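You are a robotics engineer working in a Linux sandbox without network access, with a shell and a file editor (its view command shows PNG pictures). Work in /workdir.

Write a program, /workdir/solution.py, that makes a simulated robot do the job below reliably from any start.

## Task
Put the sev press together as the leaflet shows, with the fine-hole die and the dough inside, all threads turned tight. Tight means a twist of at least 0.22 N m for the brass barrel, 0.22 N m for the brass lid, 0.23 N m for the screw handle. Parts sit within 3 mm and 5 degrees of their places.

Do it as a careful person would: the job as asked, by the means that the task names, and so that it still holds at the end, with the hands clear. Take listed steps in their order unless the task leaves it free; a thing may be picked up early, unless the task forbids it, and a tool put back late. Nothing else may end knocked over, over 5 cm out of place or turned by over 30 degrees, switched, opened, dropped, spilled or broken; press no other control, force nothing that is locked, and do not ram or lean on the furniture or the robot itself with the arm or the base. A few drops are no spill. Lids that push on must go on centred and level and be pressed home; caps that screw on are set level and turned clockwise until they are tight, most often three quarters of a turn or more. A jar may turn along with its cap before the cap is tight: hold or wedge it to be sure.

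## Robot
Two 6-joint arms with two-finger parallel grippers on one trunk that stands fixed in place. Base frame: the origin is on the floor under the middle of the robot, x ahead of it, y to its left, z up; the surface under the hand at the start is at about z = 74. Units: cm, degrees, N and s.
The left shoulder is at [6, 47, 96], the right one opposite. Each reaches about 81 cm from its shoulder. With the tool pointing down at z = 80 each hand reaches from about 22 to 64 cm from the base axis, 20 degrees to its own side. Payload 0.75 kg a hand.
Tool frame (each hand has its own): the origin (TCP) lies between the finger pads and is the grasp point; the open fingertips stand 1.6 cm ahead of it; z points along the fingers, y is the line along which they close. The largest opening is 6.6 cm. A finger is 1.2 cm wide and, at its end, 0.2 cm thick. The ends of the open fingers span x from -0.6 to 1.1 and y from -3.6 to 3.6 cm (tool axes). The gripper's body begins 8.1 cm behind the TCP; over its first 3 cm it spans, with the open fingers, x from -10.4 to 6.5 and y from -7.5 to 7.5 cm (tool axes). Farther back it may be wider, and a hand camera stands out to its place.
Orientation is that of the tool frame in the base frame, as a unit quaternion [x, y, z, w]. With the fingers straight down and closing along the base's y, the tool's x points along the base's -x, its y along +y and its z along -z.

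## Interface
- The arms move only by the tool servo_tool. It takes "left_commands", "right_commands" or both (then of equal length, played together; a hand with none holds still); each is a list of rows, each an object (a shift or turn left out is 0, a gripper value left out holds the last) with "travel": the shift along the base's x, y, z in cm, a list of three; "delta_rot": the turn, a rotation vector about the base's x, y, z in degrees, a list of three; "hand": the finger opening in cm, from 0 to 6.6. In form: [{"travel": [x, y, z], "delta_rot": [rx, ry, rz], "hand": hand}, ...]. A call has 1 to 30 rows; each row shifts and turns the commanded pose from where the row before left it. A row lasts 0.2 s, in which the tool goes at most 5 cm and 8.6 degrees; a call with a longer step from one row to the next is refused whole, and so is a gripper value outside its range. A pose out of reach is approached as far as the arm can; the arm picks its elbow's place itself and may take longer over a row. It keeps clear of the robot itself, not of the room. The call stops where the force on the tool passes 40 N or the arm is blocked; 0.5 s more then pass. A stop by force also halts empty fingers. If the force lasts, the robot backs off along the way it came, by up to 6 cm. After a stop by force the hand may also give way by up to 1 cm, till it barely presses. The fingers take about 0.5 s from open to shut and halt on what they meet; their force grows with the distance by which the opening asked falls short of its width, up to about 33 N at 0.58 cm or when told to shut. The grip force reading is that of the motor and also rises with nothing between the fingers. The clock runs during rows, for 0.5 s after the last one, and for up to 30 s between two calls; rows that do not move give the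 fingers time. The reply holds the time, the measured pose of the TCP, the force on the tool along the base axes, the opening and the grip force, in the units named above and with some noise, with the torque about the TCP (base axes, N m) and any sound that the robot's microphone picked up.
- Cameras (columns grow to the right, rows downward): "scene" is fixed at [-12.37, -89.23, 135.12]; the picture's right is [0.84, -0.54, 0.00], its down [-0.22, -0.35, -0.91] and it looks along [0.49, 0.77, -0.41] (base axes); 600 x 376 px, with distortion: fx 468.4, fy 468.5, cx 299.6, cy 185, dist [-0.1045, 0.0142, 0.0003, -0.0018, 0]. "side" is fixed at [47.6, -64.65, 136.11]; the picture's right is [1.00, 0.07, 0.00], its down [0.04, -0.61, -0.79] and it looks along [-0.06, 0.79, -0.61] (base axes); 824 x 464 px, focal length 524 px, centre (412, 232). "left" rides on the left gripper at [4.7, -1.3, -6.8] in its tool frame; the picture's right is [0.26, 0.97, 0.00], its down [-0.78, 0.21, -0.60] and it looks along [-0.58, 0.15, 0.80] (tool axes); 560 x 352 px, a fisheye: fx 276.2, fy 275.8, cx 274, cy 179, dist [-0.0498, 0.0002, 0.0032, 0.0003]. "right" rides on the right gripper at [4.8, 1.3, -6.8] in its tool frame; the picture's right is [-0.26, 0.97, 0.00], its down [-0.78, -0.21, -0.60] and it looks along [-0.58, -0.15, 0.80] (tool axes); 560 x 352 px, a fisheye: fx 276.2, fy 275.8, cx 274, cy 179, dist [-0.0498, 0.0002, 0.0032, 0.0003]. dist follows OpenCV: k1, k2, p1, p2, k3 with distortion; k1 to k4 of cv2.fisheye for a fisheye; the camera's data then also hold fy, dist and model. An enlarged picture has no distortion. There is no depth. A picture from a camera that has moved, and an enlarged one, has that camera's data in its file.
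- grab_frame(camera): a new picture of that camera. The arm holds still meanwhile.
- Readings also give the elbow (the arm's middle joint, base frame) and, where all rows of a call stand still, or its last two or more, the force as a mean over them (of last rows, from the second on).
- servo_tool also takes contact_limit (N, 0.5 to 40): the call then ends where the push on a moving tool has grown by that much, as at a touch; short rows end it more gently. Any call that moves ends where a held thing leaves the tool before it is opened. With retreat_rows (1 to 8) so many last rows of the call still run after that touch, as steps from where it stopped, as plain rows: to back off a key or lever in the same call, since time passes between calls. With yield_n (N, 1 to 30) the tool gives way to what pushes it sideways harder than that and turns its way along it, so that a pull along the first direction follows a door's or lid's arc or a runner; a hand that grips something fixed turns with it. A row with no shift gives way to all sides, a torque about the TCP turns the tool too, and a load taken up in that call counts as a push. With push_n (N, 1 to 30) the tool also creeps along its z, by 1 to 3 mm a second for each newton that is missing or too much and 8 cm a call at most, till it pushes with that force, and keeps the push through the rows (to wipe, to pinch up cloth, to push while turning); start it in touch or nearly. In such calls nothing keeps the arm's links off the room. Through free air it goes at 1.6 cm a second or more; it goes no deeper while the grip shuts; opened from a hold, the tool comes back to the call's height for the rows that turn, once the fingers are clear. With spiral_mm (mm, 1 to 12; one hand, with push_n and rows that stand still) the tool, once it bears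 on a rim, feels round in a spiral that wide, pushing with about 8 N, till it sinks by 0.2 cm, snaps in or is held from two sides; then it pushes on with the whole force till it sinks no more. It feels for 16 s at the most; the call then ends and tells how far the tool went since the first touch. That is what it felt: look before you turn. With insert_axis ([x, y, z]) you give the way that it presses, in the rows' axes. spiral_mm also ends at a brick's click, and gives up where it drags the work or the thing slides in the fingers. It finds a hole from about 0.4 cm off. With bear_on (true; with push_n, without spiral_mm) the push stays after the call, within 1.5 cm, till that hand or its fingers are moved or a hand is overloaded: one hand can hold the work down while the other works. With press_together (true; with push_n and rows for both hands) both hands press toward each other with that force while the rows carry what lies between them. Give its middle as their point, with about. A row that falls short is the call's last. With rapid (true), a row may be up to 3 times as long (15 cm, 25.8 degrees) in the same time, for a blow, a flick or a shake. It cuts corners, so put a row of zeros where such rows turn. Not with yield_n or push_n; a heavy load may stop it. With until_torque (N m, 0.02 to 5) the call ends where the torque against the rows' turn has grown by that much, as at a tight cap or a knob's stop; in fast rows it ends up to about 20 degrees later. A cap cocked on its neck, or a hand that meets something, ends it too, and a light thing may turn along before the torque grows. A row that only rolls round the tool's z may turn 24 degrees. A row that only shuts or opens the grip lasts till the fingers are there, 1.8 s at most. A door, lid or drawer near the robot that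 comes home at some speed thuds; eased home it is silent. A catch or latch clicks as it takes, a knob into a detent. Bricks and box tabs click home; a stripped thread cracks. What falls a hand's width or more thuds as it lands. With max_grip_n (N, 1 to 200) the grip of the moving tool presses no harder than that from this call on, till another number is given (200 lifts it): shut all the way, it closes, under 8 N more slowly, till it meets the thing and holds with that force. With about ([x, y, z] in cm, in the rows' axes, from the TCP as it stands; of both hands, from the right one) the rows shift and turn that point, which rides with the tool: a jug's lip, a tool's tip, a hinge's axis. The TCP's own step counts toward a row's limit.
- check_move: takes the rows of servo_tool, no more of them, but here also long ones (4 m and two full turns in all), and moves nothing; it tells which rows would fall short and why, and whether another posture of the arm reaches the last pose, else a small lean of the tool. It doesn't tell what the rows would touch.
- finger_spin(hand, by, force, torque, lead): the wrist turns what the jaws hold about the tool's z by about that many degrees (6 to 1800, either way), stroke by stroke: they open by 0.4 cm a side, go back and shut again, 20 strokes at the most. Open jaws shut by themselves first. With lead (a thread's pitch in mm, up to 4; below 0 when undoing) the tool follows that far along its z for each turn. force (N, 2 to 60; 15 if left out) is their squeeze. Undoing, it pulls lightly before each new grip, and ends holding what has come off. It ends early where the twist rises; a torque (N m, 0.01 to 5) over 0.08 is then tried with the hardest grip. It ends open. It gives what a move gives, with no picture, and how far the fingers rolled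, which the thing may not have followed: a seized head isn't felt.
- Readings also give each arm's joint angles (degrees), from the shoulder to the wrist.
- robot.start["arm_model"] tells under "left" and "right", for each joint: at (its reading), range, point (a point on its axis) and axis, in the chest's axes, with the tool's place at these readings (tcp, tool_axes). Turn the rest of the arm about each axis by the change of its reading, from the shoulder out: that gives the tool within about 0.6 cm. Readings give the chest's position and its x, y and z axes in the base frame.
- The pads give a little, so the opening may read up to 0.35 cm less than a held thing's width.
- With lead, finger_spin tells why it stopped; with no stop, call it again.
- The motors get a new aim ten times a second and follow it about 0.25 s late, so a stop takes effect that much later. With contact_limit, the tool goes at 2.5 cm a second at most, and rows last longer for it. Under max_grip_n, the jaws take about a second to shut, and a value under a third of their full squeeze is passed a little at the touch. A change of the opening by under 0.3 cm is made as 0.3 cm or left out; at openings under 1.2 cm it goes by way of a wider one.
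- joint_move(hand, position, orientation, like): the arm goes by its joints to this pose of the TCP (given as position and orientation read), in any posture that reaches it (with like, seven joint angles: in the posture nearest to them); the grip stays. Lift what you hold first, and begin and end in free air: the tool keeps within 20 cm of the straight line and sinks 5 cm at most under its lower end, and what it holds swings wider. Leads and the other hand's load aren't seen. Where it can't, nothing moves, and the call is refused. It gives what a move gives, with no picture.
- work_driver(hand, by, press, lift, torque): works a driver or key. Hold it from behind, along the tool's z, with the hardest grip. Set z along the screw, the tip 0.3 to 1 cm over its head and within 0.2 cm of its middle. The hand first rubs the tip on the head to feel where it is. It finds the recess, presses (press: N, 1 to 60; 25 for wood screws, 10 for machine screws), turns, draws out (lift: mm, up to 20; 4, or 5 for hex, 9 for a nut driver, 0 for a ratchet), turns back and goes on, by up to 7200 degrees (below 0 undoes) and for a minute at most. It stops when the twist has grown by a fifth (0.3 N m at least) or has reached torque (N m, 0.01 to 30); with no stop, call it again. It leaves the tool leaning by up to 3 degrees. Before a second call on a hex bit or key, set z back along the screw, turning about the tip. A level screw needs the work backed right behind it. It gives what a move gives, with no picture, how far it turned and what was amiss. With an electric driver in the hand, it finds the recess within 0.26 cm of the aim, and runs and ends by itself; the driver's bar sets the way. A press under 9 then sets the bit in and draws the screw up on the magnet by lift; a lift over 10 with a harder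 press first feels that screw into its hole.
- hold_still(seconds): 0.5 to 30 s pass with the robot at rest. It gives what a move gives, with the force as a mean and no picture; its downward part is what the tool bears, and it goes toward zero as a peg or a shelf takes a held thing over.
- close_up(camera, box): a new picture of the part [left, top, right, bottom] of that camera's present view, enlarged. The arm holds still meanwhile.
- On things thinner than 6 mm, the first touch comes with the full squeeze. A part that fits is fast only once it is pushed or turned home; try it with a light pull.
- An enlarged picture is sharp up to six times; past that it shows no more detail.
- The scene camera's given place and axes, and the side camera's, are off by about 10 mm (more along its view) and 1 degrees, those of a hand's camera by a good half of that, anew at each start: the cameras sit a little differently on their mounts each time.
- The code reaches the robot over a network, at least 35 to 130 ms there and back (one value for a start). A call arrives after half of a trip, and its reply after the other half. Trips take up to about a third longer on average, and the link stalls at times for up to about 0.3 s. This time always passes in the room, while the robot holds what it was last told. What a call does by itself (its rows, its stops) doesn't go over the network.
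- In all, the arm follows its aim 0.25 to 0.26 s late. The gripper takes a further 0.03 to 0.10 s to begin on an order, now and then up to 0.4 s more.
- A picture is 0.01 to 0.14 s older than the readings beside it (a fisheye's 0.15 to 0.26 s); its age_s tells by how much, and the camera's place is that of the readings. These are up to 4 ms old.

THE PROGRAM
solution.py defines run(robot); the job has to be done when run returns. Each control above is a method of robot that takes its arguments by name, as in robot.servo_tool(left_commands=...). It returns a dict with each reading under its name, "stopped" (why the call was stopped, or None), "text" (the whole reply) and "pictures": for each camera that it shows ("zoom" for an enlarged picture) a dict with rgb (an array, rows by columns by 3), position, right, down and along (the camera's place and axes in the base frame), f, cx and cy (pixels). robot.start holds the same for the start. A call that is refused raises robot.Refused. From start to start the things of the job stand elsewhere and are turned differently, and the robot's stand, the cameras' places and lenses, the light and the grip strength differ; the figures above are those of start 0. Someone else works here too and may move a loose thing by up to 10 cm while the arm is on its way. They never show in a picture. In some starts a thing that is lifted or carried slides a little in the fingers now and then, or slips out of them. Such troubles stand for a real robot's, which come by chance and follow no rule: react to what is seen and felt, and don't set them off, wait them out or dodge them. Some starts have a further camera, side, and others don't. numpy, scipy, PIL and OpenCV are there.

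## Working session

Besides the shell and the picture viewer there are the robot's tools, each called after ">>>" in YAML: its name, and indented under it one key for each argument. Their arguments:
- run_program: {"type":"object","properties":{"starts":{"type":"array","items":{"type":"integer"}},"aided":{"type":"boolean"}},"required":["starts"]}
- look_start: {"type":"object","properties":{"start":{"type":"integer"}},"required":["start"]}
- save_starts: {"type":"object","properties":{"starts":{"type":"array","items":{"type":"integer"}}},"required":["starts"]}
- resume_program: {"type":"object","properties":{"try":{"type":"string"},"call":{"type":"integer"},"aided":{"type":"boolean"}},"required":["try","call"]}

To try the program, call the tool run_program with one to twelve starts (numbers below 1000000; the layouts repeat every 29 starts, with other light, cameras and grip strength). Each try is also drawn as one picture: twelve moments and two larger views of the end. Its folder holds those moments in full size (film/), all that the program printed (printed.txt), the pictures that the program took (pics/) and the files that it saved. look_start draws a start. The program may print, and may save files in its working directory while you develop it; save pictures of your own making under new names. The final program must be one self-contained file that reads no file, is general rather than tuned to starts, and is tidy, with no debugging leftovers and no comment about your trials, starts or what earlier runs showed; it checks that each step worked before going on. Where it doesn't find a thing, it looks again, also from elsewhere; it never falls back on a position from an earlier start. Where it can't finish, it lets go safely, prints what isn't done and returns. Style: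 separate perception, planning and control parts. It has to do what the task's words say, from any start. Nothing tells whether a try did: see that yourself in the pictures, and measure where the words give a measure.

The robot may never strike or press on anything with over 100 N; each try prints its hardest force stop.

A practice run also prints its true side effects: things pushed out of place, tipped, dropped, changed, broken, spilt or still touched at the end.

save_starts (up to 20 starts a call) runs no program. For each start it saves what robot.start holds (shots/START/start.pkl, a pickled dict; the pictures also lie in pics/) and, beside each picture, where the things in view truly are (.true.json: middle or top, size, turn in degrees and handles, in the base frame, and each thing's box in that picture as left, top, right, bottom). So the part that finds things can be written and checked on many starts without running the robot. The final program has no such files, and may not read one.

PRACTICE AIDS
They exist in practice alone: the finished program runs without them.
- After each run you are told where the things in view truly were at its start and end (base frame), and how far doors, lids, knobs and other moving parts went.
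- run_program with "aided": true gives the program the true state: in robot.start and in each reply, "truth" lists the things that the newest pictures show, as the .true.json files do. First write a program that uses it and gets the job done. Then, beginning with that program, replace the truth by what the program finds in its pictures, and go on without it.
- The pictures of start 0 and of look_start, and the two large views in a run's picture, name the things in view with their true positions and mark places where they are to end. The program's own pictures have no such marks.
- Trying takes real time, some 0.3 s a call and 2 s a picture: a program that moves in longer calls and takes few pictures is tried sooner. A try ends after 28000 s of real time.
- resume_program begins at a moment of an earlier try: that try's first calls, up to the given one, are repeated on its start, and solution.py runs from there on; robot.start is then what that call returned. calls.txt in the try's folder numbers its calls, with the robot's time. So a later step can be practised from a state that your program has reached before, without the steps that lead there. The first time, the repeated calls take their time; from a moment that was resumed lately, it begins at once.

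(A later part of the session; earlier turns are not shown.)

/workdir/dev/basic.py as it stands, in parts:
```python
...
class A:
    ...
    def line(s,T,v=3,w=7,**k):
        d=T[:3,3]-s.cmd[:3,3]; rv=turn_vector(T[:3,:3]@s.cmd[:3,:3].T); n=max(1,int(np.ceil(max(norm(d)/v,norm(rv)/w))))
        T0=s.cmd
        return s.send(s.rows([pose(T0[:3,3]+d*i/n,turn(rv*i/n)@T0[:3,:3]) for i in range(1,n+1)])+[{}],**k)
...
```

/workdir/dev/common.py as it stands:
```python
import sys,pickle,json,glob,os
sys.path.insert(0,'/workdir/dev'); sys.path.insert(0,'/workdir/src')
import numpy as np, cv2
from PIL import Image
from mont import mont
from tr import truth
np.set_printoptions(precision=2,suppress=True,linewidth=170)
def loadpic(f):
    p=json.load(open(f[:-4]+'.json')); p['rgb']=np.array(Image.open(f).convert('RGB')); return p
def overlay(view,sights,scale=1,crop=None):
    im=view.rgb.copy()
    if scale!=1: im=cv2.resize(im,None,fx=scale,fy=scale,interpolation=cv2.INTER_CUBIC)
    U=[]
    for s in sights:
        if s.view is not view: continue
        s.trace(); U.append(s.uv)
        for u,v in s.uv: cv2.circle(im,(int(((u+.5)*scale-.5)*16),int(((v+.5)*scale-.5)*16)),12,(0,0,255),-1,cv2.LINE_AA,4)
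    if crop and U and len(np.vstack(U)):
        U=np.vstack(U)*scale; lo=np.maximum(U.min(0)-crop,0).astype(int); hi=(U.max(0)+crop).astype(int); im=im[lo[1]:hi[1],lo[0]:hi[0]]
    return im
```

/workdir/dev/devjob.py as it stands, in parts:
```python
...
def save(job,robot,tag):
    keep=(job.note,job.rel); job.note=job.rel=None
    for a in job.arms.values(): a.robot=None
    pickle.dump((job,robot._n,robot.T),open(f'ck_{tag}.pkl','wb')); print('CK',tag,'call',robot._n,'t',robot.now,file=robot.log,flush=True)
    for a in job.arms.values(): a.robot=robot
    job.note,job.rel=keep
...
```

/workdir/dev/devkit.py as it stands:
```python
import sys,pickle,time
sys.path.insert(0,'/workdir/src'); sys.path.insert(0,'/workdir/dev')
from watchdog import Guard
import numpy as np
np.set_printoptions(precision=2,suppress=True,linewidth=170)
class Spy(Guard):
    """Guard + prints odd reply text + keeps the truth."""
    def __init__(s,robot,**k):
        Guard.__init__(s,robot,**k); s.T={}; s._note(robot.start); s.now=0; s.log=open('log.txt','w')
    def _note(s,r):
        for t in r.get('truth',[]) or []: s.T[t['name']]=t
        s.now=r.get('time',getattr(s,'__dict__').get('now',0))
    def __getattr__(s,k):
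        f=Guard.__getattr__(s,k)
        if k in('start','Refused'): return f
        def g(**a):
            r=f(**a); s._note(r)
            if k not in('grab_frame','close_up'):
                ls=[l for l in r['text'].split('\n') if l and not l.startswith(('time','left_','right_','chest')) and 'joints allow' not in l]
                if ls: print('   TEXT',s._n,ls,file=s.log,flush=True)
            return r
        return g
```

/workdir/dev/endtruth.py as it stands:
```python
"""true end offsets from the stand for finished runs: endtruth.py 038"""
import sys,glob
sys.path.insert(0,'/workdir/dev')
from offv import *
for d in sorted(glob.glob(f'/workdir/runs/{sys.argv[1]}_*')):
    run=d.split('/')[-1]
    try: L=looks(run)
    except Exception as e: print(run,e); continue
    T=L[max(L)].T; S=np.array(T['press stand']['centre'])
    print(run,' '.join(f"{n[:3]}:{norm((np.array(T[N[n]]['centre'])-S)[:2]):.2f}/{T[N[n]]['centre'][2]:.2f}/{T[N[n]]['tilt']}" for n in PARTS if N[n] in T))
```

View /workdir/runs/045_start149/film.png

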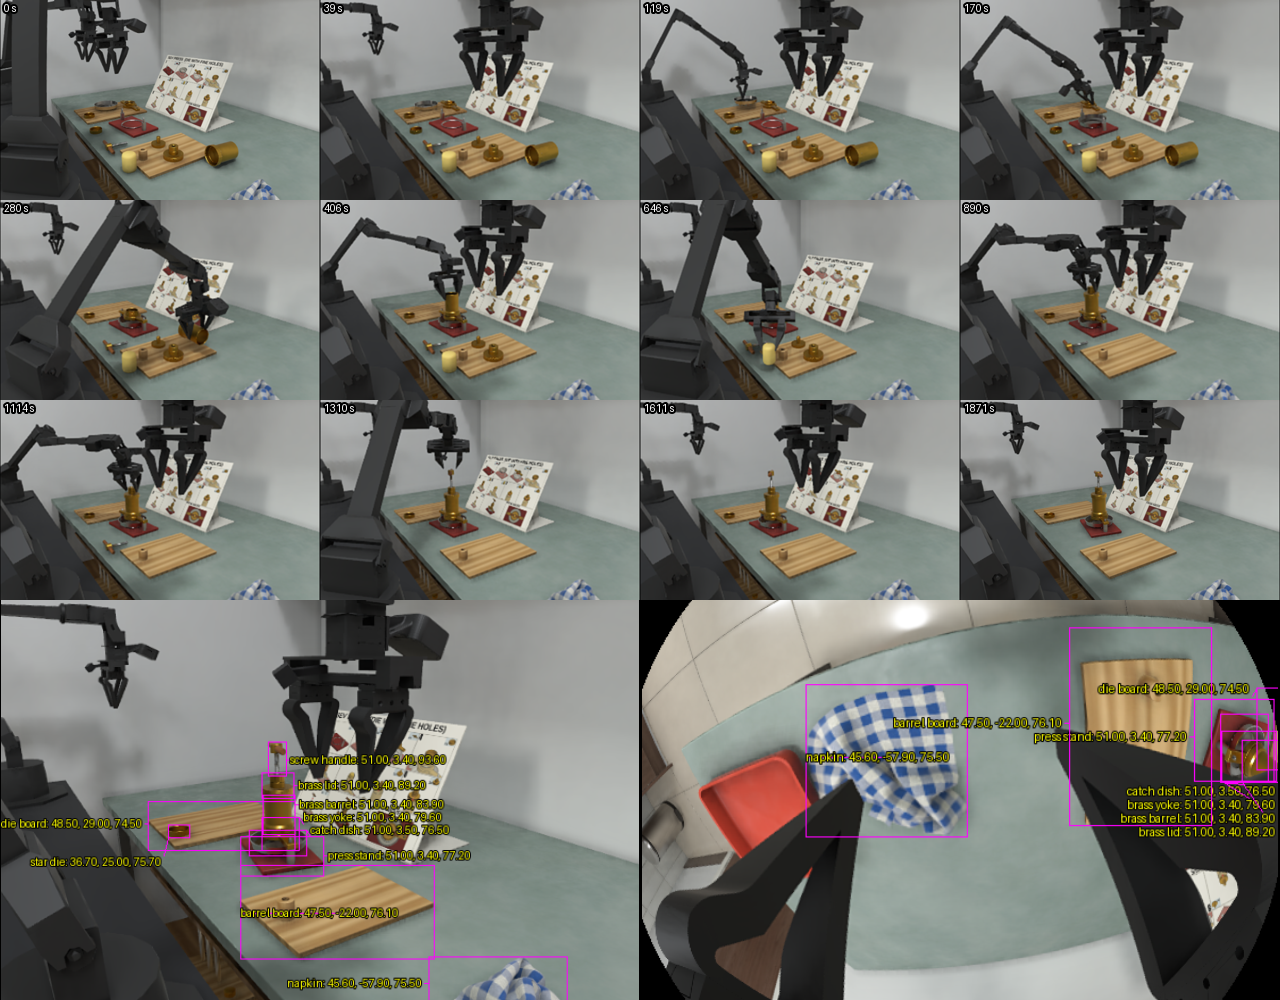

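```bash
cd /workdir && ls runs/045_start149/film runs/045_start149/pics | head -40; ls runs/045_start149/pics | wc -l; sed -n 1,70p src/c_models.py | cut -c1-170; cd dev; timeout 300 python endtruth.py 042
```

```text
runs/045_start149/film:
00_0s.png
01_39s.png
02_119s.png
03_170s.png
04_280s.png
05_406s.png
06_646s.png
07_890s.png
08_1114s.png
09_1310s.png
10_1611s.png
11_1871s.png

runs/045_start149/pics:
000_left.json
000_left.png
000_right.json
000_right.png
000_scene.json
000_scene.png
000_side.json
000_side.png
003_left.json
003_left.png
006_left.json
006_left.png
008_left.json
008_left.png
011_left.json
011_left.png
013_left.json
013_left.png
016_left.json
016_left.png
018_left.json
018_left.png
021_left.json
021_left.png
023_left.json
318
from b_kinematics import *  # DEV

# ======================================================================================
# The things of the job. Each has its origin in the middle of its foot and z upward.
# ======================================================================================

TABLE = 74.0
PIN_X = 7.75
BAR_Z = 6.9
SOCKET = pose((0, -9.5, 0))


def _post(x):
    return Moved(Lathe([(0.88, 1.0), (0.88, 4.45), (0.37, 4.45), (0.37, 6.1), (0.2, 6.4), (0, 6.4)], [1], 'grey'), pose(x * X))


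def _hole(x):
    return Moved(Lathe([(0.43, 1.0), (0.44, 1.0)], [0]), pose(x * X))


STAND = Shape(Block((-9.45, -6.2, 0.05), (9.45, 6.2, 0.95), 'red'),
              Lathe([(4.35, 1.0), (4.35, 1.4), (4.1, 1.4), (4.1, 1.0)], [1], 'grey'),
              _post(-PIN_X), _post(PIN_X))
DISH = Shape(Lathe([(0, 0), (4.0, 0), (4.0, 0.7), (5.52, 1.17), (5.9, 2.7), (5.7, 2.7), (5.35, 1.25), (4.05, 0.85),
                    (3.9, 0.2), (0, 0.2)], [3, 4, 5, 7], 'grey'))
YOKE = Shape(Lathe([(2.0, 0), (3.6, 0), (3.6, 1.2), (2.72, 1.2), (2.72, 2.4), (2.53, 2.4), (2.53, 1.85), (2.0, 1.85),
                    (2.0, 0)], [0, 1, 2, 3, 4, 7]),
             Block((3.4, -1.07, 0), (8.95, 1.07, 1.0)), Block((-8.95, -1.07, 0), (-3.4, 1.07, 1.0)),
             _hole(-PIN_X), _hole(PIN_X))
DIE = Shape(Lathe([(0, 0), (2.48, 0), (2.48, 1.4), (2.3, 1.35), (2.3, 0.2), (0, 0.2)], [1, 2, 3]))
BARREL = Shape(Lathe([(2.9, 0), (3.17, 0), (3.17, 1.2), (2.74, 1.2), (2.74, 8.6), (2.56, 8.6), (2.56, 1.2), (2.85, 1.0),
                      (2.9, 0)], [0, 1, 2, 3, 4, 5]))
DOUGH = Shape(Lathe([(0, 0), (1.5, 0), (1.92, 0.18), (2.1, 0.6), (2.1, 5.0), (1.92, 5.42), (1.5, 5.6), (0, 5.6)], [],
                    'dough', range(1, 7)))
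PISTON = Shape(Lathe([(0, 0), (2.48, 0), (2.48, 0.8), (0.69, 0.8), (0.69, 3.15), (0.5, 3.35), (0, 3.35)], [1, 2, 3, 5]))
LID = Shape(Lathe([(2.85, 0), (3.17, 0), (3.17, 1.35), (1.47, 1.35), (1.47, 4.0), (0.69, 4.0), (0.5, 3.8), (0.5, 1.0),
                   (2.85, 1.0), (2.85, 0)], [1, 2, 3, 4, 6]))
HANDLE = Shape(Lathe([(0, 0), (0.3, 0), (0.45, 0.2), (0.45, 6.0)], [1], 'grey'),
               Lathe([(0, 6.0), (1.2, 6.0), (1.2, 7.58), (1.0, 7.8), (0, 7.8)], [1, 2, 3]),
               Moved(Lathe([(0, -5), (0.46, -5), (0.65, -4.77), (0.65, 4.77), (0.46, 5), (0, 5)], [1, 4], 'brown'),
                     pose(BAR_Z * Z, turn(90 * Y))))
DIE_BOARD = Shape(Block((-11, -15, 0), (11, 15, 1), 'wood'))
BARREL_BOARD = Shape(Block((-9.5, -13, 0), (9.5, 13, 1), 'wood'),
                     Moved(Lathe([(1.4, 1.0), (1.4, 4.2), (0.7, 4.2), (0.55, 4.0), (0.55, 1.0)], [1, 3], 'wood'), SOCKET))
LEAFLET = Shape(Block((-21, 0, 0), (21, 0.3, 30), 'grey'))
PLATFORM = Shape(Block((0, -70, TABLE), (16.5, 70, 86), 'grey'))   # the robot's own, with the room that it keeps

STANDING = np.eye(4)


def _lying(height, middle, slope=0.0):
    """A thing on its side, with its axis along x and the point `middle` of that axis at this height."""
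    return pose(height * Z, turn((90 + slope) * Y) @ turn(90 * Z)) @ pose(-middle * Z)


class Kind:
    """A sort of thing: its shape, the height of its middle, whether it is round, and the ways in which it comes
    to rest. A rest is a pose over a point of the table and the angle after which it looks the same (0: any)."""

    def __init__(self, shape, middle, rests, is_round=True):
        self.shape, self.middle, self.rests, self.is_round = shape, middle * Z, rests, is_round


KINDS = {
    'stand': Kind(STAND, 0.5, [(STANDING, 180)], False),
    'die board': Kind(DIE_BOARD, 0.5, [(STANDING, 180)], False),
    'barrel board': Kind(BARREL_BOARD, 0.5, [(STANDING, 360)], False),
    'leaflet': Kind(LEAFLET, 0, [(pose(0.35 * Z, turn(-30 * X)), 360)], False),
    'dish': Kind(DISH, 1.4, [(STANDING, 0)]),
    'yoke': Kind(YOKE, 1.0, [(STANDING, 180)], False),
042_start104 dis:0.00/76.50/0 yok:0.10/79.60/0 die:0.10/81.00/0 bar:0.10/83.90/0 dou:0.14/83.30/0 pis:0.10/87.80/0 lid:0.10/89.20/0 han:0.10/93.60/0
042_start66 dis:0.10/76.50/0 yok:0.00/79.60/0 die:0.10/81.00/0 bar:0.00/83.90/0 dou:0.14/83.30/0 pis:0.00/87.80/0 lid:0.00/89.20/0 han:0.00/93.60/0
042_start78 dis:0.10/76.50/0 yok:0.00/79.60/0 die:0.10/81.00/0 bar:0.00/83.90/0 dou:0.22/83.30/0 pis:0.10/87.80/0 lid:0.00/89.20/0 han:0.00/93.60/0
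042_start79 dis:0.10/76.50/0 yok:0.00/79.60/0 die:0.00/81.00/0 bar:0.00/83.90/0 dou:0.14/83.30/0 pis:0.10/87.80/0 lid:0.00/89.20/0 han:0.00/93.60/0
042_start80 dis:0.14/76.50/0 yok:0.00/79.60/0 die:0.10/81.00/0 bar:0.00/83.90/0 dou:0.00/83.30/0 pis:0.00/87.80/0 lid:0.00/89.20/0 han:0.00/93.60/0
042_start81 dis:0.10/76.50/0 yok:0.00/79.60/0 die:0.00/81.00/0 bar:0.00/83.90/0 dou:0.20/83.30/0 pis:0.10/87.80/0 lid:0.00/89.20/0 han:0.00/93.60/0
042_start82 dis:0.10/76.50/0 yok:0.00/79.60/0 die:0.00/81.00/0 bar:0.00/83.90/0 dou:0.22/83.30/0 pis:0.10/87.80/0 lid:0.00/89.20/0 han:0.00/93.60/0
042_start86 dis:0.14/76.50/0 yok:0.00/79.60/0 die:0.00/81.00/0 bar:0.00/83.90/0 dou:0.22/83.30/0 pis:0.14/87.80/0 lid:0.00/89.20/0 han:0.00/93.60/0
```

```bash
cd /workdir && ls runs/045_start149/pics | grep png | tr '\n' ' '; echo; awk '$2>1300' runs/045_start149/calls.txt | awk '{printf "%s:%s:%s ", $1,$2,substr($4,1,1)}' | fold -w 200; cat dev/stub.sh; cat dev/devjob.py
```

```text
000_left.png 000_right.png 000_scene.png 000_side.png 003_left.png 006_left.png 008_left.png 011_left.png 013_left.png 016_left.png 018_left.png 021_left.png 023_left.png 026_left.png 028_left.png 032_right.png 035_right.png 037_right.png 040_right.png 042_right.png 045_right.png 048_right.png 050_right.png 053_right.png 055_right.png 060_left.png 063_left.png 068_left.png 076_left.png 078_left.png 083_left.png 086_left.png 1004_left.png 1006_left.png 100_left.png 1015_left.png 1018_right.png 1029_right.png 1032_left.png 1049_left.png 1051_left.png 105_left.png 1060_left.png 1063_right.png 1077_right.png 107_left.png 1081_left.png 1097_left.png 1100_right.png 1120_right.png 1123_right.png 115_left.png 119_left.png 122_left.png 124_left.png 141_left.png 144_left.png 147_left.png 153_left.png 161_left.png 165_left.png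 168_left.png 178_left.png 183_right.png 185_right.png 191_right.png 194_right.png 205_right.png 208_right.png 212_right.png 220_right.png 223_right.png 225_right.png 240_right.png 242_right.png 246_left.png 259_left.png 275_left.png 289_left.png 304_left.png 318_left.png 331_left.png 348_left.png 373_left.png 389_left.png 393_right.png 396_right.png 400_right.png 408_right.png 411_right.png 414_right.png 430_right.png 433_right.png 437_right.png 442_right.png 452_right.png 456_right.png 461_right.png 475_right.png 478_right.png 481_right.png 487_right.png 492_right.png 497_right.png 503_right.png 518_right.png 523_left.png 536_left.png 548_left.png 563_left.png 580_left.png 594_left.png 610_left.png 625_left.png 638_left.png 659_left.png 675_left.png 698_left.png 702_right.png 704_right.png 710_right.png 719_right.png 721_right.png 726_right.png 732_right.png 747_right.png 750_right.png 767_right.png 771_left.png 788_left.png 790_left.png 799_left.png 803_right.png 818_right.png 821_left.png 838_left.png 840_left.png 850_left.png 853_right.png 862_right.png 865_left.png 877_left.png 879_left.png 889_left.png 892_right.png 907_right.png 910_left.png 923_left.png 925_left.png 941_left.png 944_right.png 952_right.png 955_left.png 965_left.png 967_left.png 976_left.png 980_right.png 990_right.png 993_left.png 
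744:1301.2:s 745:1301.3:g 746:1305.5:s 747:1310.2:s 748:1310.3:g 749:1313.0:s 750:1313.8:s 751:1314.8:s 752:1315.6:s 753:1316.4:s 754:1317.2:s 755:1318.0:s 756:1318.9:s 757:1319.9:s 758:1320.7:s 759:1
324.3:s 760:1325.2:s 761:1326.2:s 762:1328.1:s 763:1328.2:g 764:1333.2:s 765:1337.6:s 766:1337.7:g 767:1339.7:s 768:1340.5:s 769:1341.3:s 770:1342.2:s 771:1343.0:s 772:1343.8:s 773:1344.7:s 774:1345.5
:s 775:1347.0:s 776:1347.8:s 777:1359.3:s 778:1360.1:s 779:1362.5:s 780:1363.3:s 781:1365.2:s 782:1367.0:s 783:1367.1:g 784:1369.4:s 785:1369.5:g 786:1371.4:s 787:1372.2:s 788:1373.8:s 789:1374.6:s 79
0:1376.6:s 791:1377.5:s 792:1379.3:s 793:1381.2:s 794:1381.3:g 795:1385.5:s 796:1390.1:s 797:1390.2:g 798:1392.8:s 799:1393.8:s 800:1395.3:s 801:1396.1:s 802:1400.3:s 803:1401.1:s 804:1402.3:s 805:140
4.1:s 806:1404.2:g 807:1409.2:s 808:1413.6:s 809:1413.7:g 810:1415.7:s 811:1416.5:s 812:1417.3:s 813:1418.3:s 814:1419.1:s 815:1430.9:s 816:1431.8:s 817:1434.2:s 818:1435.0:s 819:1436.9:s 820:1438.7:s
 821:1438.8:g 822:1440.8:s 823:1440.9:g 824:1442.8:s 825:1443.6:s 826:1444.7:s 827:1445.5:s 828:1447.9:s 829:1449.1:s 830:1450.1:s 831:1452.0:s 832:1452.1:g 833:1456.3:s 834:1460.9:s 835:1461.0:g 836:
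1463.6:s 837:1464.8:s 838:1465.7:s 839:1466.5:s 840:1467.3:s 841:1468.1:s 842:1469.0:s 843:1469.8:s 844:1471.7:s 845:1472.5:s 846:1477.1:s 847:1478.0:s 848:1479.0:s 849:1480.8:s 850:1480.9:g 851:1485.
9:s 852:1490.1:s 853:1490.2:g 854:1492.2:s 855:1493.2:s 856:1494.0:s 857:1494.8:s 858:1496.3:s 859:1497.1:s 860:1508.6:s 861:1509.4:s 862:1513.0:s 863:1513.8:s 864:1515.7:s 865:1517.5:s 866:1517.6:g 8
67:1519.6:s 868:1519.7:g 869:1521.4:s 870:1522.2:s 871:1523.1:s 872:1524.0:s 873:1524.8:s 874:1525.6:s 875:1526.4:s 876:1527.2:s 877:1528.8:s 878:1529.7:s 879:1532.1:s 880:1532.9:s 881:1533.9:s 882:15
35.8:s 883:1535.8:g 884:1540.2:s 885:1544.9:s 886:1545.0:g 887:1547.6:s 888:1548.6:s 889:1549.4:s 890:1555.6:s 891:1556.5:s 892:1557.6:s 893:1559.4:s 894:1559.5:g 895:1565.3:s 896:1569.6:s 897:1569.7:
g 898:1571.7:s 899:1572.7:s 900:1573.5:s 901:1584.5:s 902:1585.4:s 903:1588.6:s 904:1589.5:s 905:1591.0:s 906:1592.8:s 907:1592.9:g 908:1594.9:s 909:1595.0:g 910:1596.7:s 911:1597.5:s 912:1599.0:s 913
:1600.0:s 914:1602.8:s 915:1603.6:s 916:1605.0:s 917:1606.9:s 918:1607.0:g 919:1611.4:s 920:1616.0:s 921:1616.1:g 922:1618.8:s 923:1619.8:s 924:1620.7:s 925:1621.7:s 926:1622.5:s 927:1628.9:s 928:1629
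.8:s 929:1630.8:s 930:1632.7:s 931:1632.8:g 932:1638.7:s 933:1642.9:s 934:1643.0:g 935:1645.0:s 936:1645.9:s 937:1646.9:s 938:1647.7:s 939:1659.2:s 940:1660.0:s 941:1661.8:s 942:1662.7:s 943:1664.2:s 
944:1666.0:s 945:1666.1:g 946:1667.9:s 947:1668.0:g 948:1670.0:s 949:1670.8:s 950:1671.8:s 951:1672.6:s 952:1674.6:s 953:1675.4:s 954:1676.4:s 955:1678.2:s 956:1678.3:g 957:1683.6:s 958:1688.2:s 959:1
688.3:g 960:1691.0:s 961:1691.8:s 962:1692.6:s 963:1693.6:s 964:1694.4:s 965:1698.0:s 966:1698.8:s 967:1699.8:s 968:1701.7:s 969:1701.8:g 970:1706.8:s 971:1711.2:s 972:1711.3:g 973:1713.2:s 974:1714.0
:s 975:1714.9:s 976:1715.7:s 977:1716.5:s 978:1717.4:s 979:1718.3:s 980:1719.3:s 981:1720.8:s 982:1721.7:s 983:1733.1:s 984:1734.0:s 985:1737.6:s 986:1738.4:s 987:1740.0:s 988:1741.8:s 989:1742.0:g 99
0:1743.9:s 991:1744.0:g 992:1746.0:s 993:1746.8:s 994:1748.3:s 995:1749.1:s 996:1751.5:s 997:1752.5:s 998:1754.0:s 999:1755.8:s 1000:1755.9:g 1001:1760.1:s 1002:1764.7:s 1003:1764.8:g 1004:1767.4:s 10
05:1768.2:s 1006:1769.0:s 1007:1769.9:s 1008:1770.7:s 1009:1771.5:s 1010:1772.3:s 1011:1773.3:s 1012:1774.1:s 1013:1778.7:s 1014:1779.6:s 1015:1781.0:s 1016:1782.8:s 1017:1782.9:g 1018:1787.9:s 1019:1
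792.2:s 1020:1792.3:g 1021:1794.2:s 1022:1795.1:s 1023:1795.9:s 1024:1796.8:s 1025:1797.6:s 1026:1798.4:s 1027:1799.2:s 1028:1800.2:s 1029:1801.2:s 1030:1810.2:s 1031:1811.1:s 1032:1818.3:s 1033:1819.
1:s 1034:1820.1:s 1035:1821.9:s 1036:1822.0:g 1037:1826.4:s 1038:1830.9:s 1039:1831.0:g 1040:1832.9:s 1041:1833.7:s 1042:1834.7:s 1043:1835.5:s 1044:1836.3:s 1045:1837.3:s 1046:1838.1:s 1047:1840.2:s 
1048:1841.2:s 1049:1847.4:s 1050:1848.2:s 1051:1849.2:s 1052:1850.0:s 1053:1851.1:s 1054:1851.9:s 1055:1852.9:s 1056:1853.8:s 1057:1854.8:s 1058:1856.6:s 1059:1856.7:g 1060:1860.2:s 1061:1863.8:s 1062
:1863.9:g 1063:1871.2:s #!/bin/sh
# stub.sh ["args"]
printf 'import sys\nsys.path.insert(0,"/workdir/dev")\nfrom devjob import *\ndef run(robot): full(robot%s)\n' "$1" > /workdir/solution.py
"""dev harness round the Job: truth notes, checkpoints"""
from devkit import *
from h_task import *
from common import overlay
from PIL import Image
import glob,os
N={'stand':'press stand','die board':'die board','barrel board':'barrel board','dish':'catch dish','yoke':'brass yoke','die':'fine-hole die','barrel':'brass barrel','dough':'dough roll','piston':'brass piston','lid':'brass lid','handle':'screw handle','star die':'star die'}
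def fmt(v): return f'{v:.2f}' if isinstance(v,(float,np.floating)) else str(v)
def attach(job,robot,pics=True):
    for a in job.arms.values(): a.robot=robot
    def rel(name):
        t,S=robot.T.get(N[name]),robot.T.get('press stand')
        if not t or not S: return None
        return np.array(t['centre'])-[*S['centre'][:2],74],t
    def note(tag,name=None,grasp=None,view=None,**k):
        views=k.pop('views',None)
        if 'dump' in k: pickle.dump(k.pop('dump'),open(f'dump{robot._n:04d}.pkl','wb'))
        if views:
            pickle.dump(([(v.calibration is job.arms['left'].calibration,v.reading,v.rgb,v.focal,v.middle,v.dist) for v in views],{h:a.calibration for h,a in job.arms.items()},job.scene,dict(robot.T)),open(f'views{robot._n:04d}.pkl','wb'))
        sc=job.scene; o=f'{robot._n} {tag} '+' '.join(f'{a}={fmt(b)}' for a,b in k.items())
        name=name or (grasp.name if grasp else None)
        if name:
            p=grasp.pose if grasp else sc.place(name); r=rel(name); H=np.ptp(KINDS[name].shape.corners[:,2])
            mine=carry(p,H/2*Z)-sc.place('stand')[:3,3]; o+=f' {name} at {mine} tilt {angle(p[:3,2],Z):.1f}'
            if r and view is not None:
                o+=f" | err {mine-r[0]} truetilt {r[1]['tilt']}"
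                if name in('yoke','handle'): o+=f" yawerr {wrap(bearing(p[:3,0])-bearing(sc.place('stand')[:3,0])-r[1]['yaw']+robot.T['press stand']['yaw'],180):.1f}"
            if grasp and tag=='held':
                d=grasp.place@grasp.hold.tool; o+=f' inhand {carry(d,grasp.hold.pinch)-grasp.hold.pinch} {turn_vector(d)}'
            if view is not None and pics and tag not in('held','screwed','inspect'):
                S=[Sight(view,KINDS[name].shape,Estimate(p))]
                if tag!='check' and 'stand' in sc.things: S.append(Sight(view,sc.press(),Estimate(sc.place('stand')),[(KINDS[name].shape,Estimate(p))]))
                Image.fromarray(overlay(view,S,2)).save(f'ov{robot._n:04d}_{tag}_{name}.jpg',quality=90)
        print(o,file=robot.log,flush=True)
    job.note=note; job.rel=rel
    import g_control
    if not hasattr(g_control.Arm,'_look'): g_control.Arm._look=g_control.Arm.look
    def look(arm):
        v=arm._look(); G=job.grasp
        with open('looks.pkl','ab') as F: pickle.dump(dict(call=robot._n,side=arm.side,reading=arm.reading,opening=arm.opening,scene=job.scene,grasp=G and (G.name,G.place,G.hold),T=robot.T,off=arm.calibration.offset),F)
        return v
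    g_control.Arm.look=look
def save(job,robot,tag):
    keep=(job.note,job.rel); job.note=job.rel=None
    for a in job.arms.values(): a.robot=None
    pickle.dump((job,robot._n,robot.T),open(f'ck_{tag}.pkl','wb')); print('CK',tag,'call',robot._n,'t',robot.now,file=robot.log,flush=True)
    for a in job.arms.values(): a.robot=robot
    job.note,job.rel=keep
def load(robot,run,tag):
    job,n,T=pickle.load(open(f'/workdir/runs/{run}/ck_{tag}.pkl','rb')); robot._n=n; T.update(robot.T); robot.T.update(T); attach(job,robot)
    for a in job.arms.values():
        a._note_drift(); a.short=False; a.shut=getattr(a,'shut',False)
    return job
def true_rel(job,robot,arm,name):
    arm.look(); r=job.rel(name); print('   TRUE',name,r[0],'tilt',r[1]['tilt'],'yaw',r[1]['yaw'],'z',r[1]['foot_top_z'],'stand',robot.T['press stand']['centre'],robot.T['press stand']['yaw'],flush=True)

def found_report(job,robot):
    sc=job.scene; out=[]
    for n in (*PARTS,'star die','die board','barrel board','leaflet'):
        if n not in sc.things: out.append(f'{n}:MISSING'); continue
        if n not in PARTS or N[n] not in robot.T: continue
        p=sc.place(n); r,t=job.rel(n); e=carry(p,np.ptp(KINDS[n].shape.corners[:,2])/2*Z)-sc.place('stand')[:3,3]-r
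        out.append(f"{n[:3]}:{sc.scores[n]:.2f}/{norm(e):.1f}/{angle(p[:3,2],Z)-t['tilt']:.0f}")
    print('FOUND',*out,file=robot.log,flush=True)
def full(robot,resume=None,total=11000,upto=None):
    """the whole job with checkpoints and a short summary"""
    import builtins,traceback,h_task
    robot=Spy(robot,total=total,calls=5000)
    def pr(*a,**k): builtins.print(robot._n,*a,flush=True); builtins.print(robot._n,'PRINT',*a,file=robot.log,flush=True)
    h_task.print=pr
    job=load(robot,*resume) if resume else Job(robot); attach(job,robot)
    cls=type(job); inst,surv=cls.install,cls.survey
    def install(self,name):
        if name in self.done: return
        save(self,robot,name)
        if name==upto: raise GiveUp('upto')
        inst(self,name)
    def survey(self):
        if 'stand' not in self.scene.things: surv(self); found_report(self,robot)
    cls.install,cls.survey=install,survey
    if resume:
        cls.make_room=lambda *a: None; job.__dict__.setdefault('tried',{})
        sr=cls.search; cls.search=lambda self,name: None if name in self.done else sr(self,name)
    try: job.run()
    except Exception: traceback.print_exc(file=sys.stdout)
```

```bash
cd /workdir && grep -n "def \|^class " src/h_task.py; sed -n '/def screw/,/def assemble/p' src/h_task.py | head -230
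```

```text
20:class GiveUp(Exception):
24:class Mishap(Exception):
28:class Grasp:
31:    def __init__(self, arm, name, hold):
36:    def pose(self):
40:    def foot(self):
44:    def in_front(self):
48:    def holding(self):
51:    def tool_for(self, place):
54:    def easiest(self, places, terrain, lift=2.5):
59:    def outline(self):
65:    def confirm(self):
70:class Job:
71:    def __init__(self, robot):
82:    def terrain(self):
88:    def nearest(self, point):
93:    def travel(self, arm, q, terrain):
114:    def carry_over(self, place, height, terrain):
119:    def park(self, arm, terrain):
124:    def view_of(self, arm, target, distance, terrain, lean=15, aside=0, roll=None):
143:    def spot_stand(self, terrain):
155:    def survey(self):
171:    def look_round(self, point):
180:    def search(self, name):
197:    def lose(self, name, point):
203:    def sight_grasp(self, view):
213:    def close_on(self, name, hold):
221:    def take(self, name, move):
235:    def reach_for(self, name, hold, tool):
251:    def release(self, opening, back=5.0):
258:    def put_down(self, spots):
278:    def hover(self, seat, height):
293:    def peek(self, view, terrain):
310:    def approach(self, seat, terrain):
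325:    def lower(self, seat):
331:        def height():
334:        def astray():
337:        def over(level, offset=(0, 0, 0), yaw=0):
365:    def insert(self):
385:    def inspect(self, name, play):
407:    def accept(self, name):
418:    def grip_screwed(self, name, move):
435:    def stroke(self, grasp, arc, stops):
459:    def screw(self, name):
487:    def tighten(self, name):
503:    def set_aside(self):
520:    def recover(self, name):
535:    def bring(self, name, early=False):
552:    def recovering(self, name):
560:    def make_room(self, name):
570:    def install(self, name):
584:    def stand_clear(self):
593:    def run(self):
610:def run(robot):
    def screw(self, name):
        """Turn a part down its thread, stroke by stroke. Tells whether it has come to withstand the full torque,
        and how many turns it has gone."""
        scene, part, thread = self.scene, PARTS[name], PARTS[name].thread
        turns, stops, jams, slipping = (part.seat - scene.seated[name][2, 3]) / thread.pitch, 0, 0, False
        for _ in range(60):
            planned = plan_stroke(self.chains, scene, name, self.active and self.active.side, slipping)
            if planned is None:
                raise Mishap(f'the {name} can not be reached for turning')
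            move, arc = planned
            self.note('stroke', side=move.side, tilt=move.hold.tilt, arc=arc, lead=move.lead, turns=turns)  # DEV
            gone, stops = self.stroke(self.grip_screwed(name, move), arc, stops)
            self.release(move.hold.opening, BACK_OFF)
            scene.seated[name] = upright(part.height(turns + gone / 360) * Z, bearing(scene.seated[name][:3, 0]) - gone)
            if name == 'handle':
                slip = scene.sight_handle(self.active.look(), 0.6) or 0
                self.note('slip', slip=slip, score=scene.scores['bar'])  # DEV
                gone, slipping = gone - slip, slip > 8 or stops > 0
            turns += gone / 360
            if stops >= TIGHT:
                if turns > 0.6 * thread.turns or jams > 1:
                    break
                stops, jams = 0, jams + 1
            if turns > thread.turns + thread.spare:
                break
        self.note('tight', turns=turns, stops=stops)  # DEV
        return stops >= TIGHT, turns

    def tighten(self, name):
        """Screw a part home. The threads lie in a row, so the torque that the handle withstands goes through all."""
        scene, part = self.scene, PARTS[name]
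        tight, turns = self.screw(name)
        scene.seated[name][2, 3] = part.height(part.thread.turns)
        down, astray = self.inspect(name, [0.06, 0.06, 0.45, 0.5, 0.5, 2])
        felt_down = tight and turns > part.thread.turns - 0.3 and astray is not None
        if not down and not felt_down:
            if astray is not None:
                scene.seated[name][2, 3] = np.clip(astray[2, 3], scene.seated[name][2, 3], part.seat)
            raise Mishap(f'the {name} is not seen to be down')
        if not tight and name == 'handle':
            raise Mishap('the handle has not come tight')

    # ---------------------------------------------------------------------------- the whole job

    def set_aside(self):
        """Leave the held part on the table: as it rests best, or else just as it is held."""
        grasp, arm, terrain = self.grasp, self.grasp.arm, self.terrain()
        arm.relax()
        arm.rise(3)
        self.sight_grasp(arm.look())
        as_held = pose((0, 0, 0), grasp.pose[:3, :3])
        as_held[2, 3] = -carry(as_held, KINDS[grasp.name].shape.skin)[:, 2].min()
        for rests in (None, None, [(as_held, 360)], [(as_held, 360)]):
            try:
                if grasp.holding:
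                    return self.put_down(free_spots(self.scene, grasp.name, terrain, rests))
            except Mishap as mishap:
                print(f'Also, {mishap}.')
        if grasp.holding:
            arm.glide(shifted(arm.tool, (TABLE - grasp.pose[2, 3]) * Z), 0.2, contact_limit=8)

    def recover(self, name):
        """After a mishap: free the hand, and find the press again."""
        scene, arm = self.scene, self.active
        if self.grasp and self.grasp.holding:
            self.set_aside()
        if self.grasp:
            self.lose(name, arm.tool[:3, 3])
        if arm:
            self.release(min(OPEN, arm.opening + 2.2 * arm.shut), 4.0)
        for _ in range(2):
            views = self.look_round(scene.place('stand')[:3, 3])
            if views and scene.find_press(views):
                return
        raise GiveUp('the press was not found again')

    def bring(self, name, early=False):
        """Bring a loose part into the press, or to a spot on its way there."""
        shunned = self.tried.setdefault(name, [])
        move = plan_move(self.chains, self.scene, name, shunned, early)
        if move is None:
            self.lose(name, self.scene.place(name)[:3, 3])
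            raise Mishap(f'there is no way to take the {name}')
        self.note('move', side=move.side, tilt=move.hold.tilt, hop=move.spot is not None, cost=move.cost)  # DEV
        shunned.append((move.side, move.hold))
        self.take(name, move)
        if move.spot is not None:
            return self.put_down(move.spot[None])
        self.insert()
        if not self.accept(name):
            raise Mishap(f'the {name} is not in its place')

    @contextlib.contextmanager
    def recovering(self, name):
        """An attempt with a part. After a mishap, all is made ready for the next one."""
        try:
            yield
        except Mishap as mishap:
            print(f'Trying again: {mishap}.')
            self.recover(name)

    def make_room(self, name):
        """Move a part away if the growing press would hem it in."""
        for _ in range(6):
            with self.recovering(name):
                if name not in self.scene.things:
                    self.search(name)
                if not hemmed_in(self.chains, self.scene, name):
                    return
                self.bring(name, early=True)

    def install(self, name):
        scene = self.scene
        for _ in range(14):
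            with self.recovering(name):
                if name in scene.things:
                    self.bring(name)
                elif name not in scene.seated:
                    self.search(name)
                if name in scene.seated:
                    if PARTS[name].thread:
                        self.tighten(name)
                    return self.done.append(name)
        raise GiveUp(f'the {name} could not be fitted')

    def stand_clear(self):
        arm = self.active
        if arm is None:
            return
        try:
            self.park(arm, self.terrain())
        except Mishap:
            arm.glide(arm.tool @ pose(-6 * Z), 0.3)

    def run(self):
        try:
            self.survey()
            for name in PARTS:
                if name not in self.scene.things:
                    self.search(name)
            for name in PARTS:
                self.make_room(name)
            for name in PARTS:
                self.install(name)
        except (GiveUp, Mishap) as reason:
            print(f'Giving up: {reason}.')
        self.stand_clear()
        left = [name for name in PARTS if name not in self.done]
        print('Not done: ' + ', '.join(left) + '.' if left else 'The press is put together.')


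def run(robot):
    Job(robot).run()
```

```bash
cd /workdir && cat > dev/mp.py <<'E'
"""montage of a run's own pictures: mp.py RUN from to [step]"""
import sys,glob,os
from PIL import Image,ImageDraw
run,a,b=sys.argv[1],int(sys.argv[2]),int(sys.argv[3]); step=int(sys.argv[4]) if len(sys.argv)>4 else 1
fs=sorted((int(os.path.basename(f).split('_')[0]),f) for f in glob.glob(f'/workdir/runs/{run}/pics/*.png'))
fs=[x for x in fs if a<=x[0]<=b][::step][:36]; W,H=320,201; C=5
M=Image.new('RGB',(W*C,H*((len(fs)+C-1)//C)))
for i,(n,f) in enumerate(fs):
    im=Image.open(f).convert('RGB').resize((W,H)); ImageDraw.Draw(im).text((3,3),os.path.basename(f),fill=(255,255,0)); M.paste(im,(i%C*W,i//C*H))
M.save('/workdir/m.jpg',quality=88)
E
python dev/mp.py 045_start149 785 995
```

```text
(no output)
```

View /workdir/m.jpg

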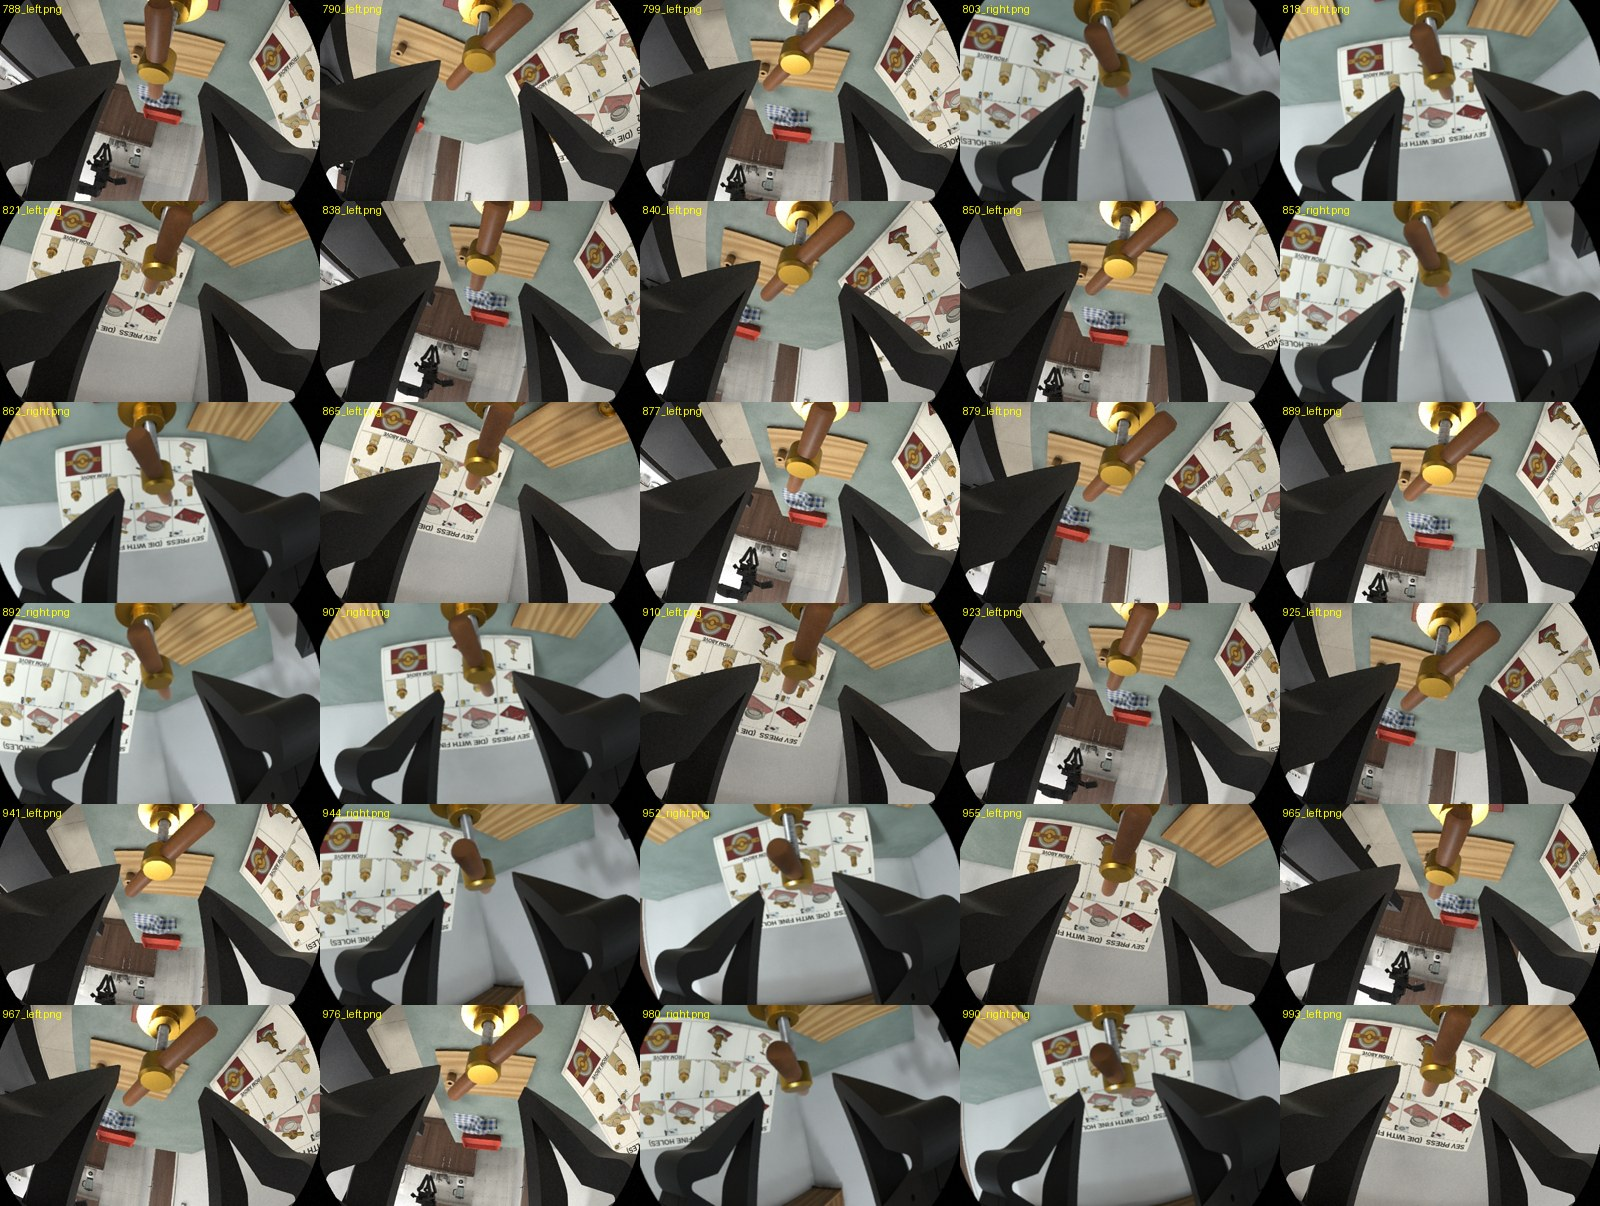

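```bash
cd /workdir && python - <<'E'
from PIL import Image,ImageDraw
import glob,os
rows=[]
for run,box in (('045_start149',(170,170,340,300)),('045_start143',(150,170,340,315))):
    fs=sorted(glob.glob(f'runs/{run}/film/*.png')); print(Image.open(fs[0]).size)
    rows.append([(os.path.basename(f),Image.open(f).convert('RGB').crop(box).resize((400,306),Image.LANCZOS)) for f in fs[4:]])
M=Image.new('RGB',(1600,306*4))
for r,row in enumerate(rows):
    for i,(n,im) in enumerate(row):
        d=ImageDraw.Draw(im); d.text((3,3),n,fill=(255,255,0))
        for x in range(0,400,50): d.line((x,0,x,306),fill=(0,255,255),width=1)
        for y in range(0,306,50): d.line((0,y,400,y),fill=(0,255,255),width=1)
        M.paste(im,(i%4*400,(r*2+i//4)*306))
M.save('m.jpg',quality=90)
E
```

```text
(640, 400)
(640, 400)
```

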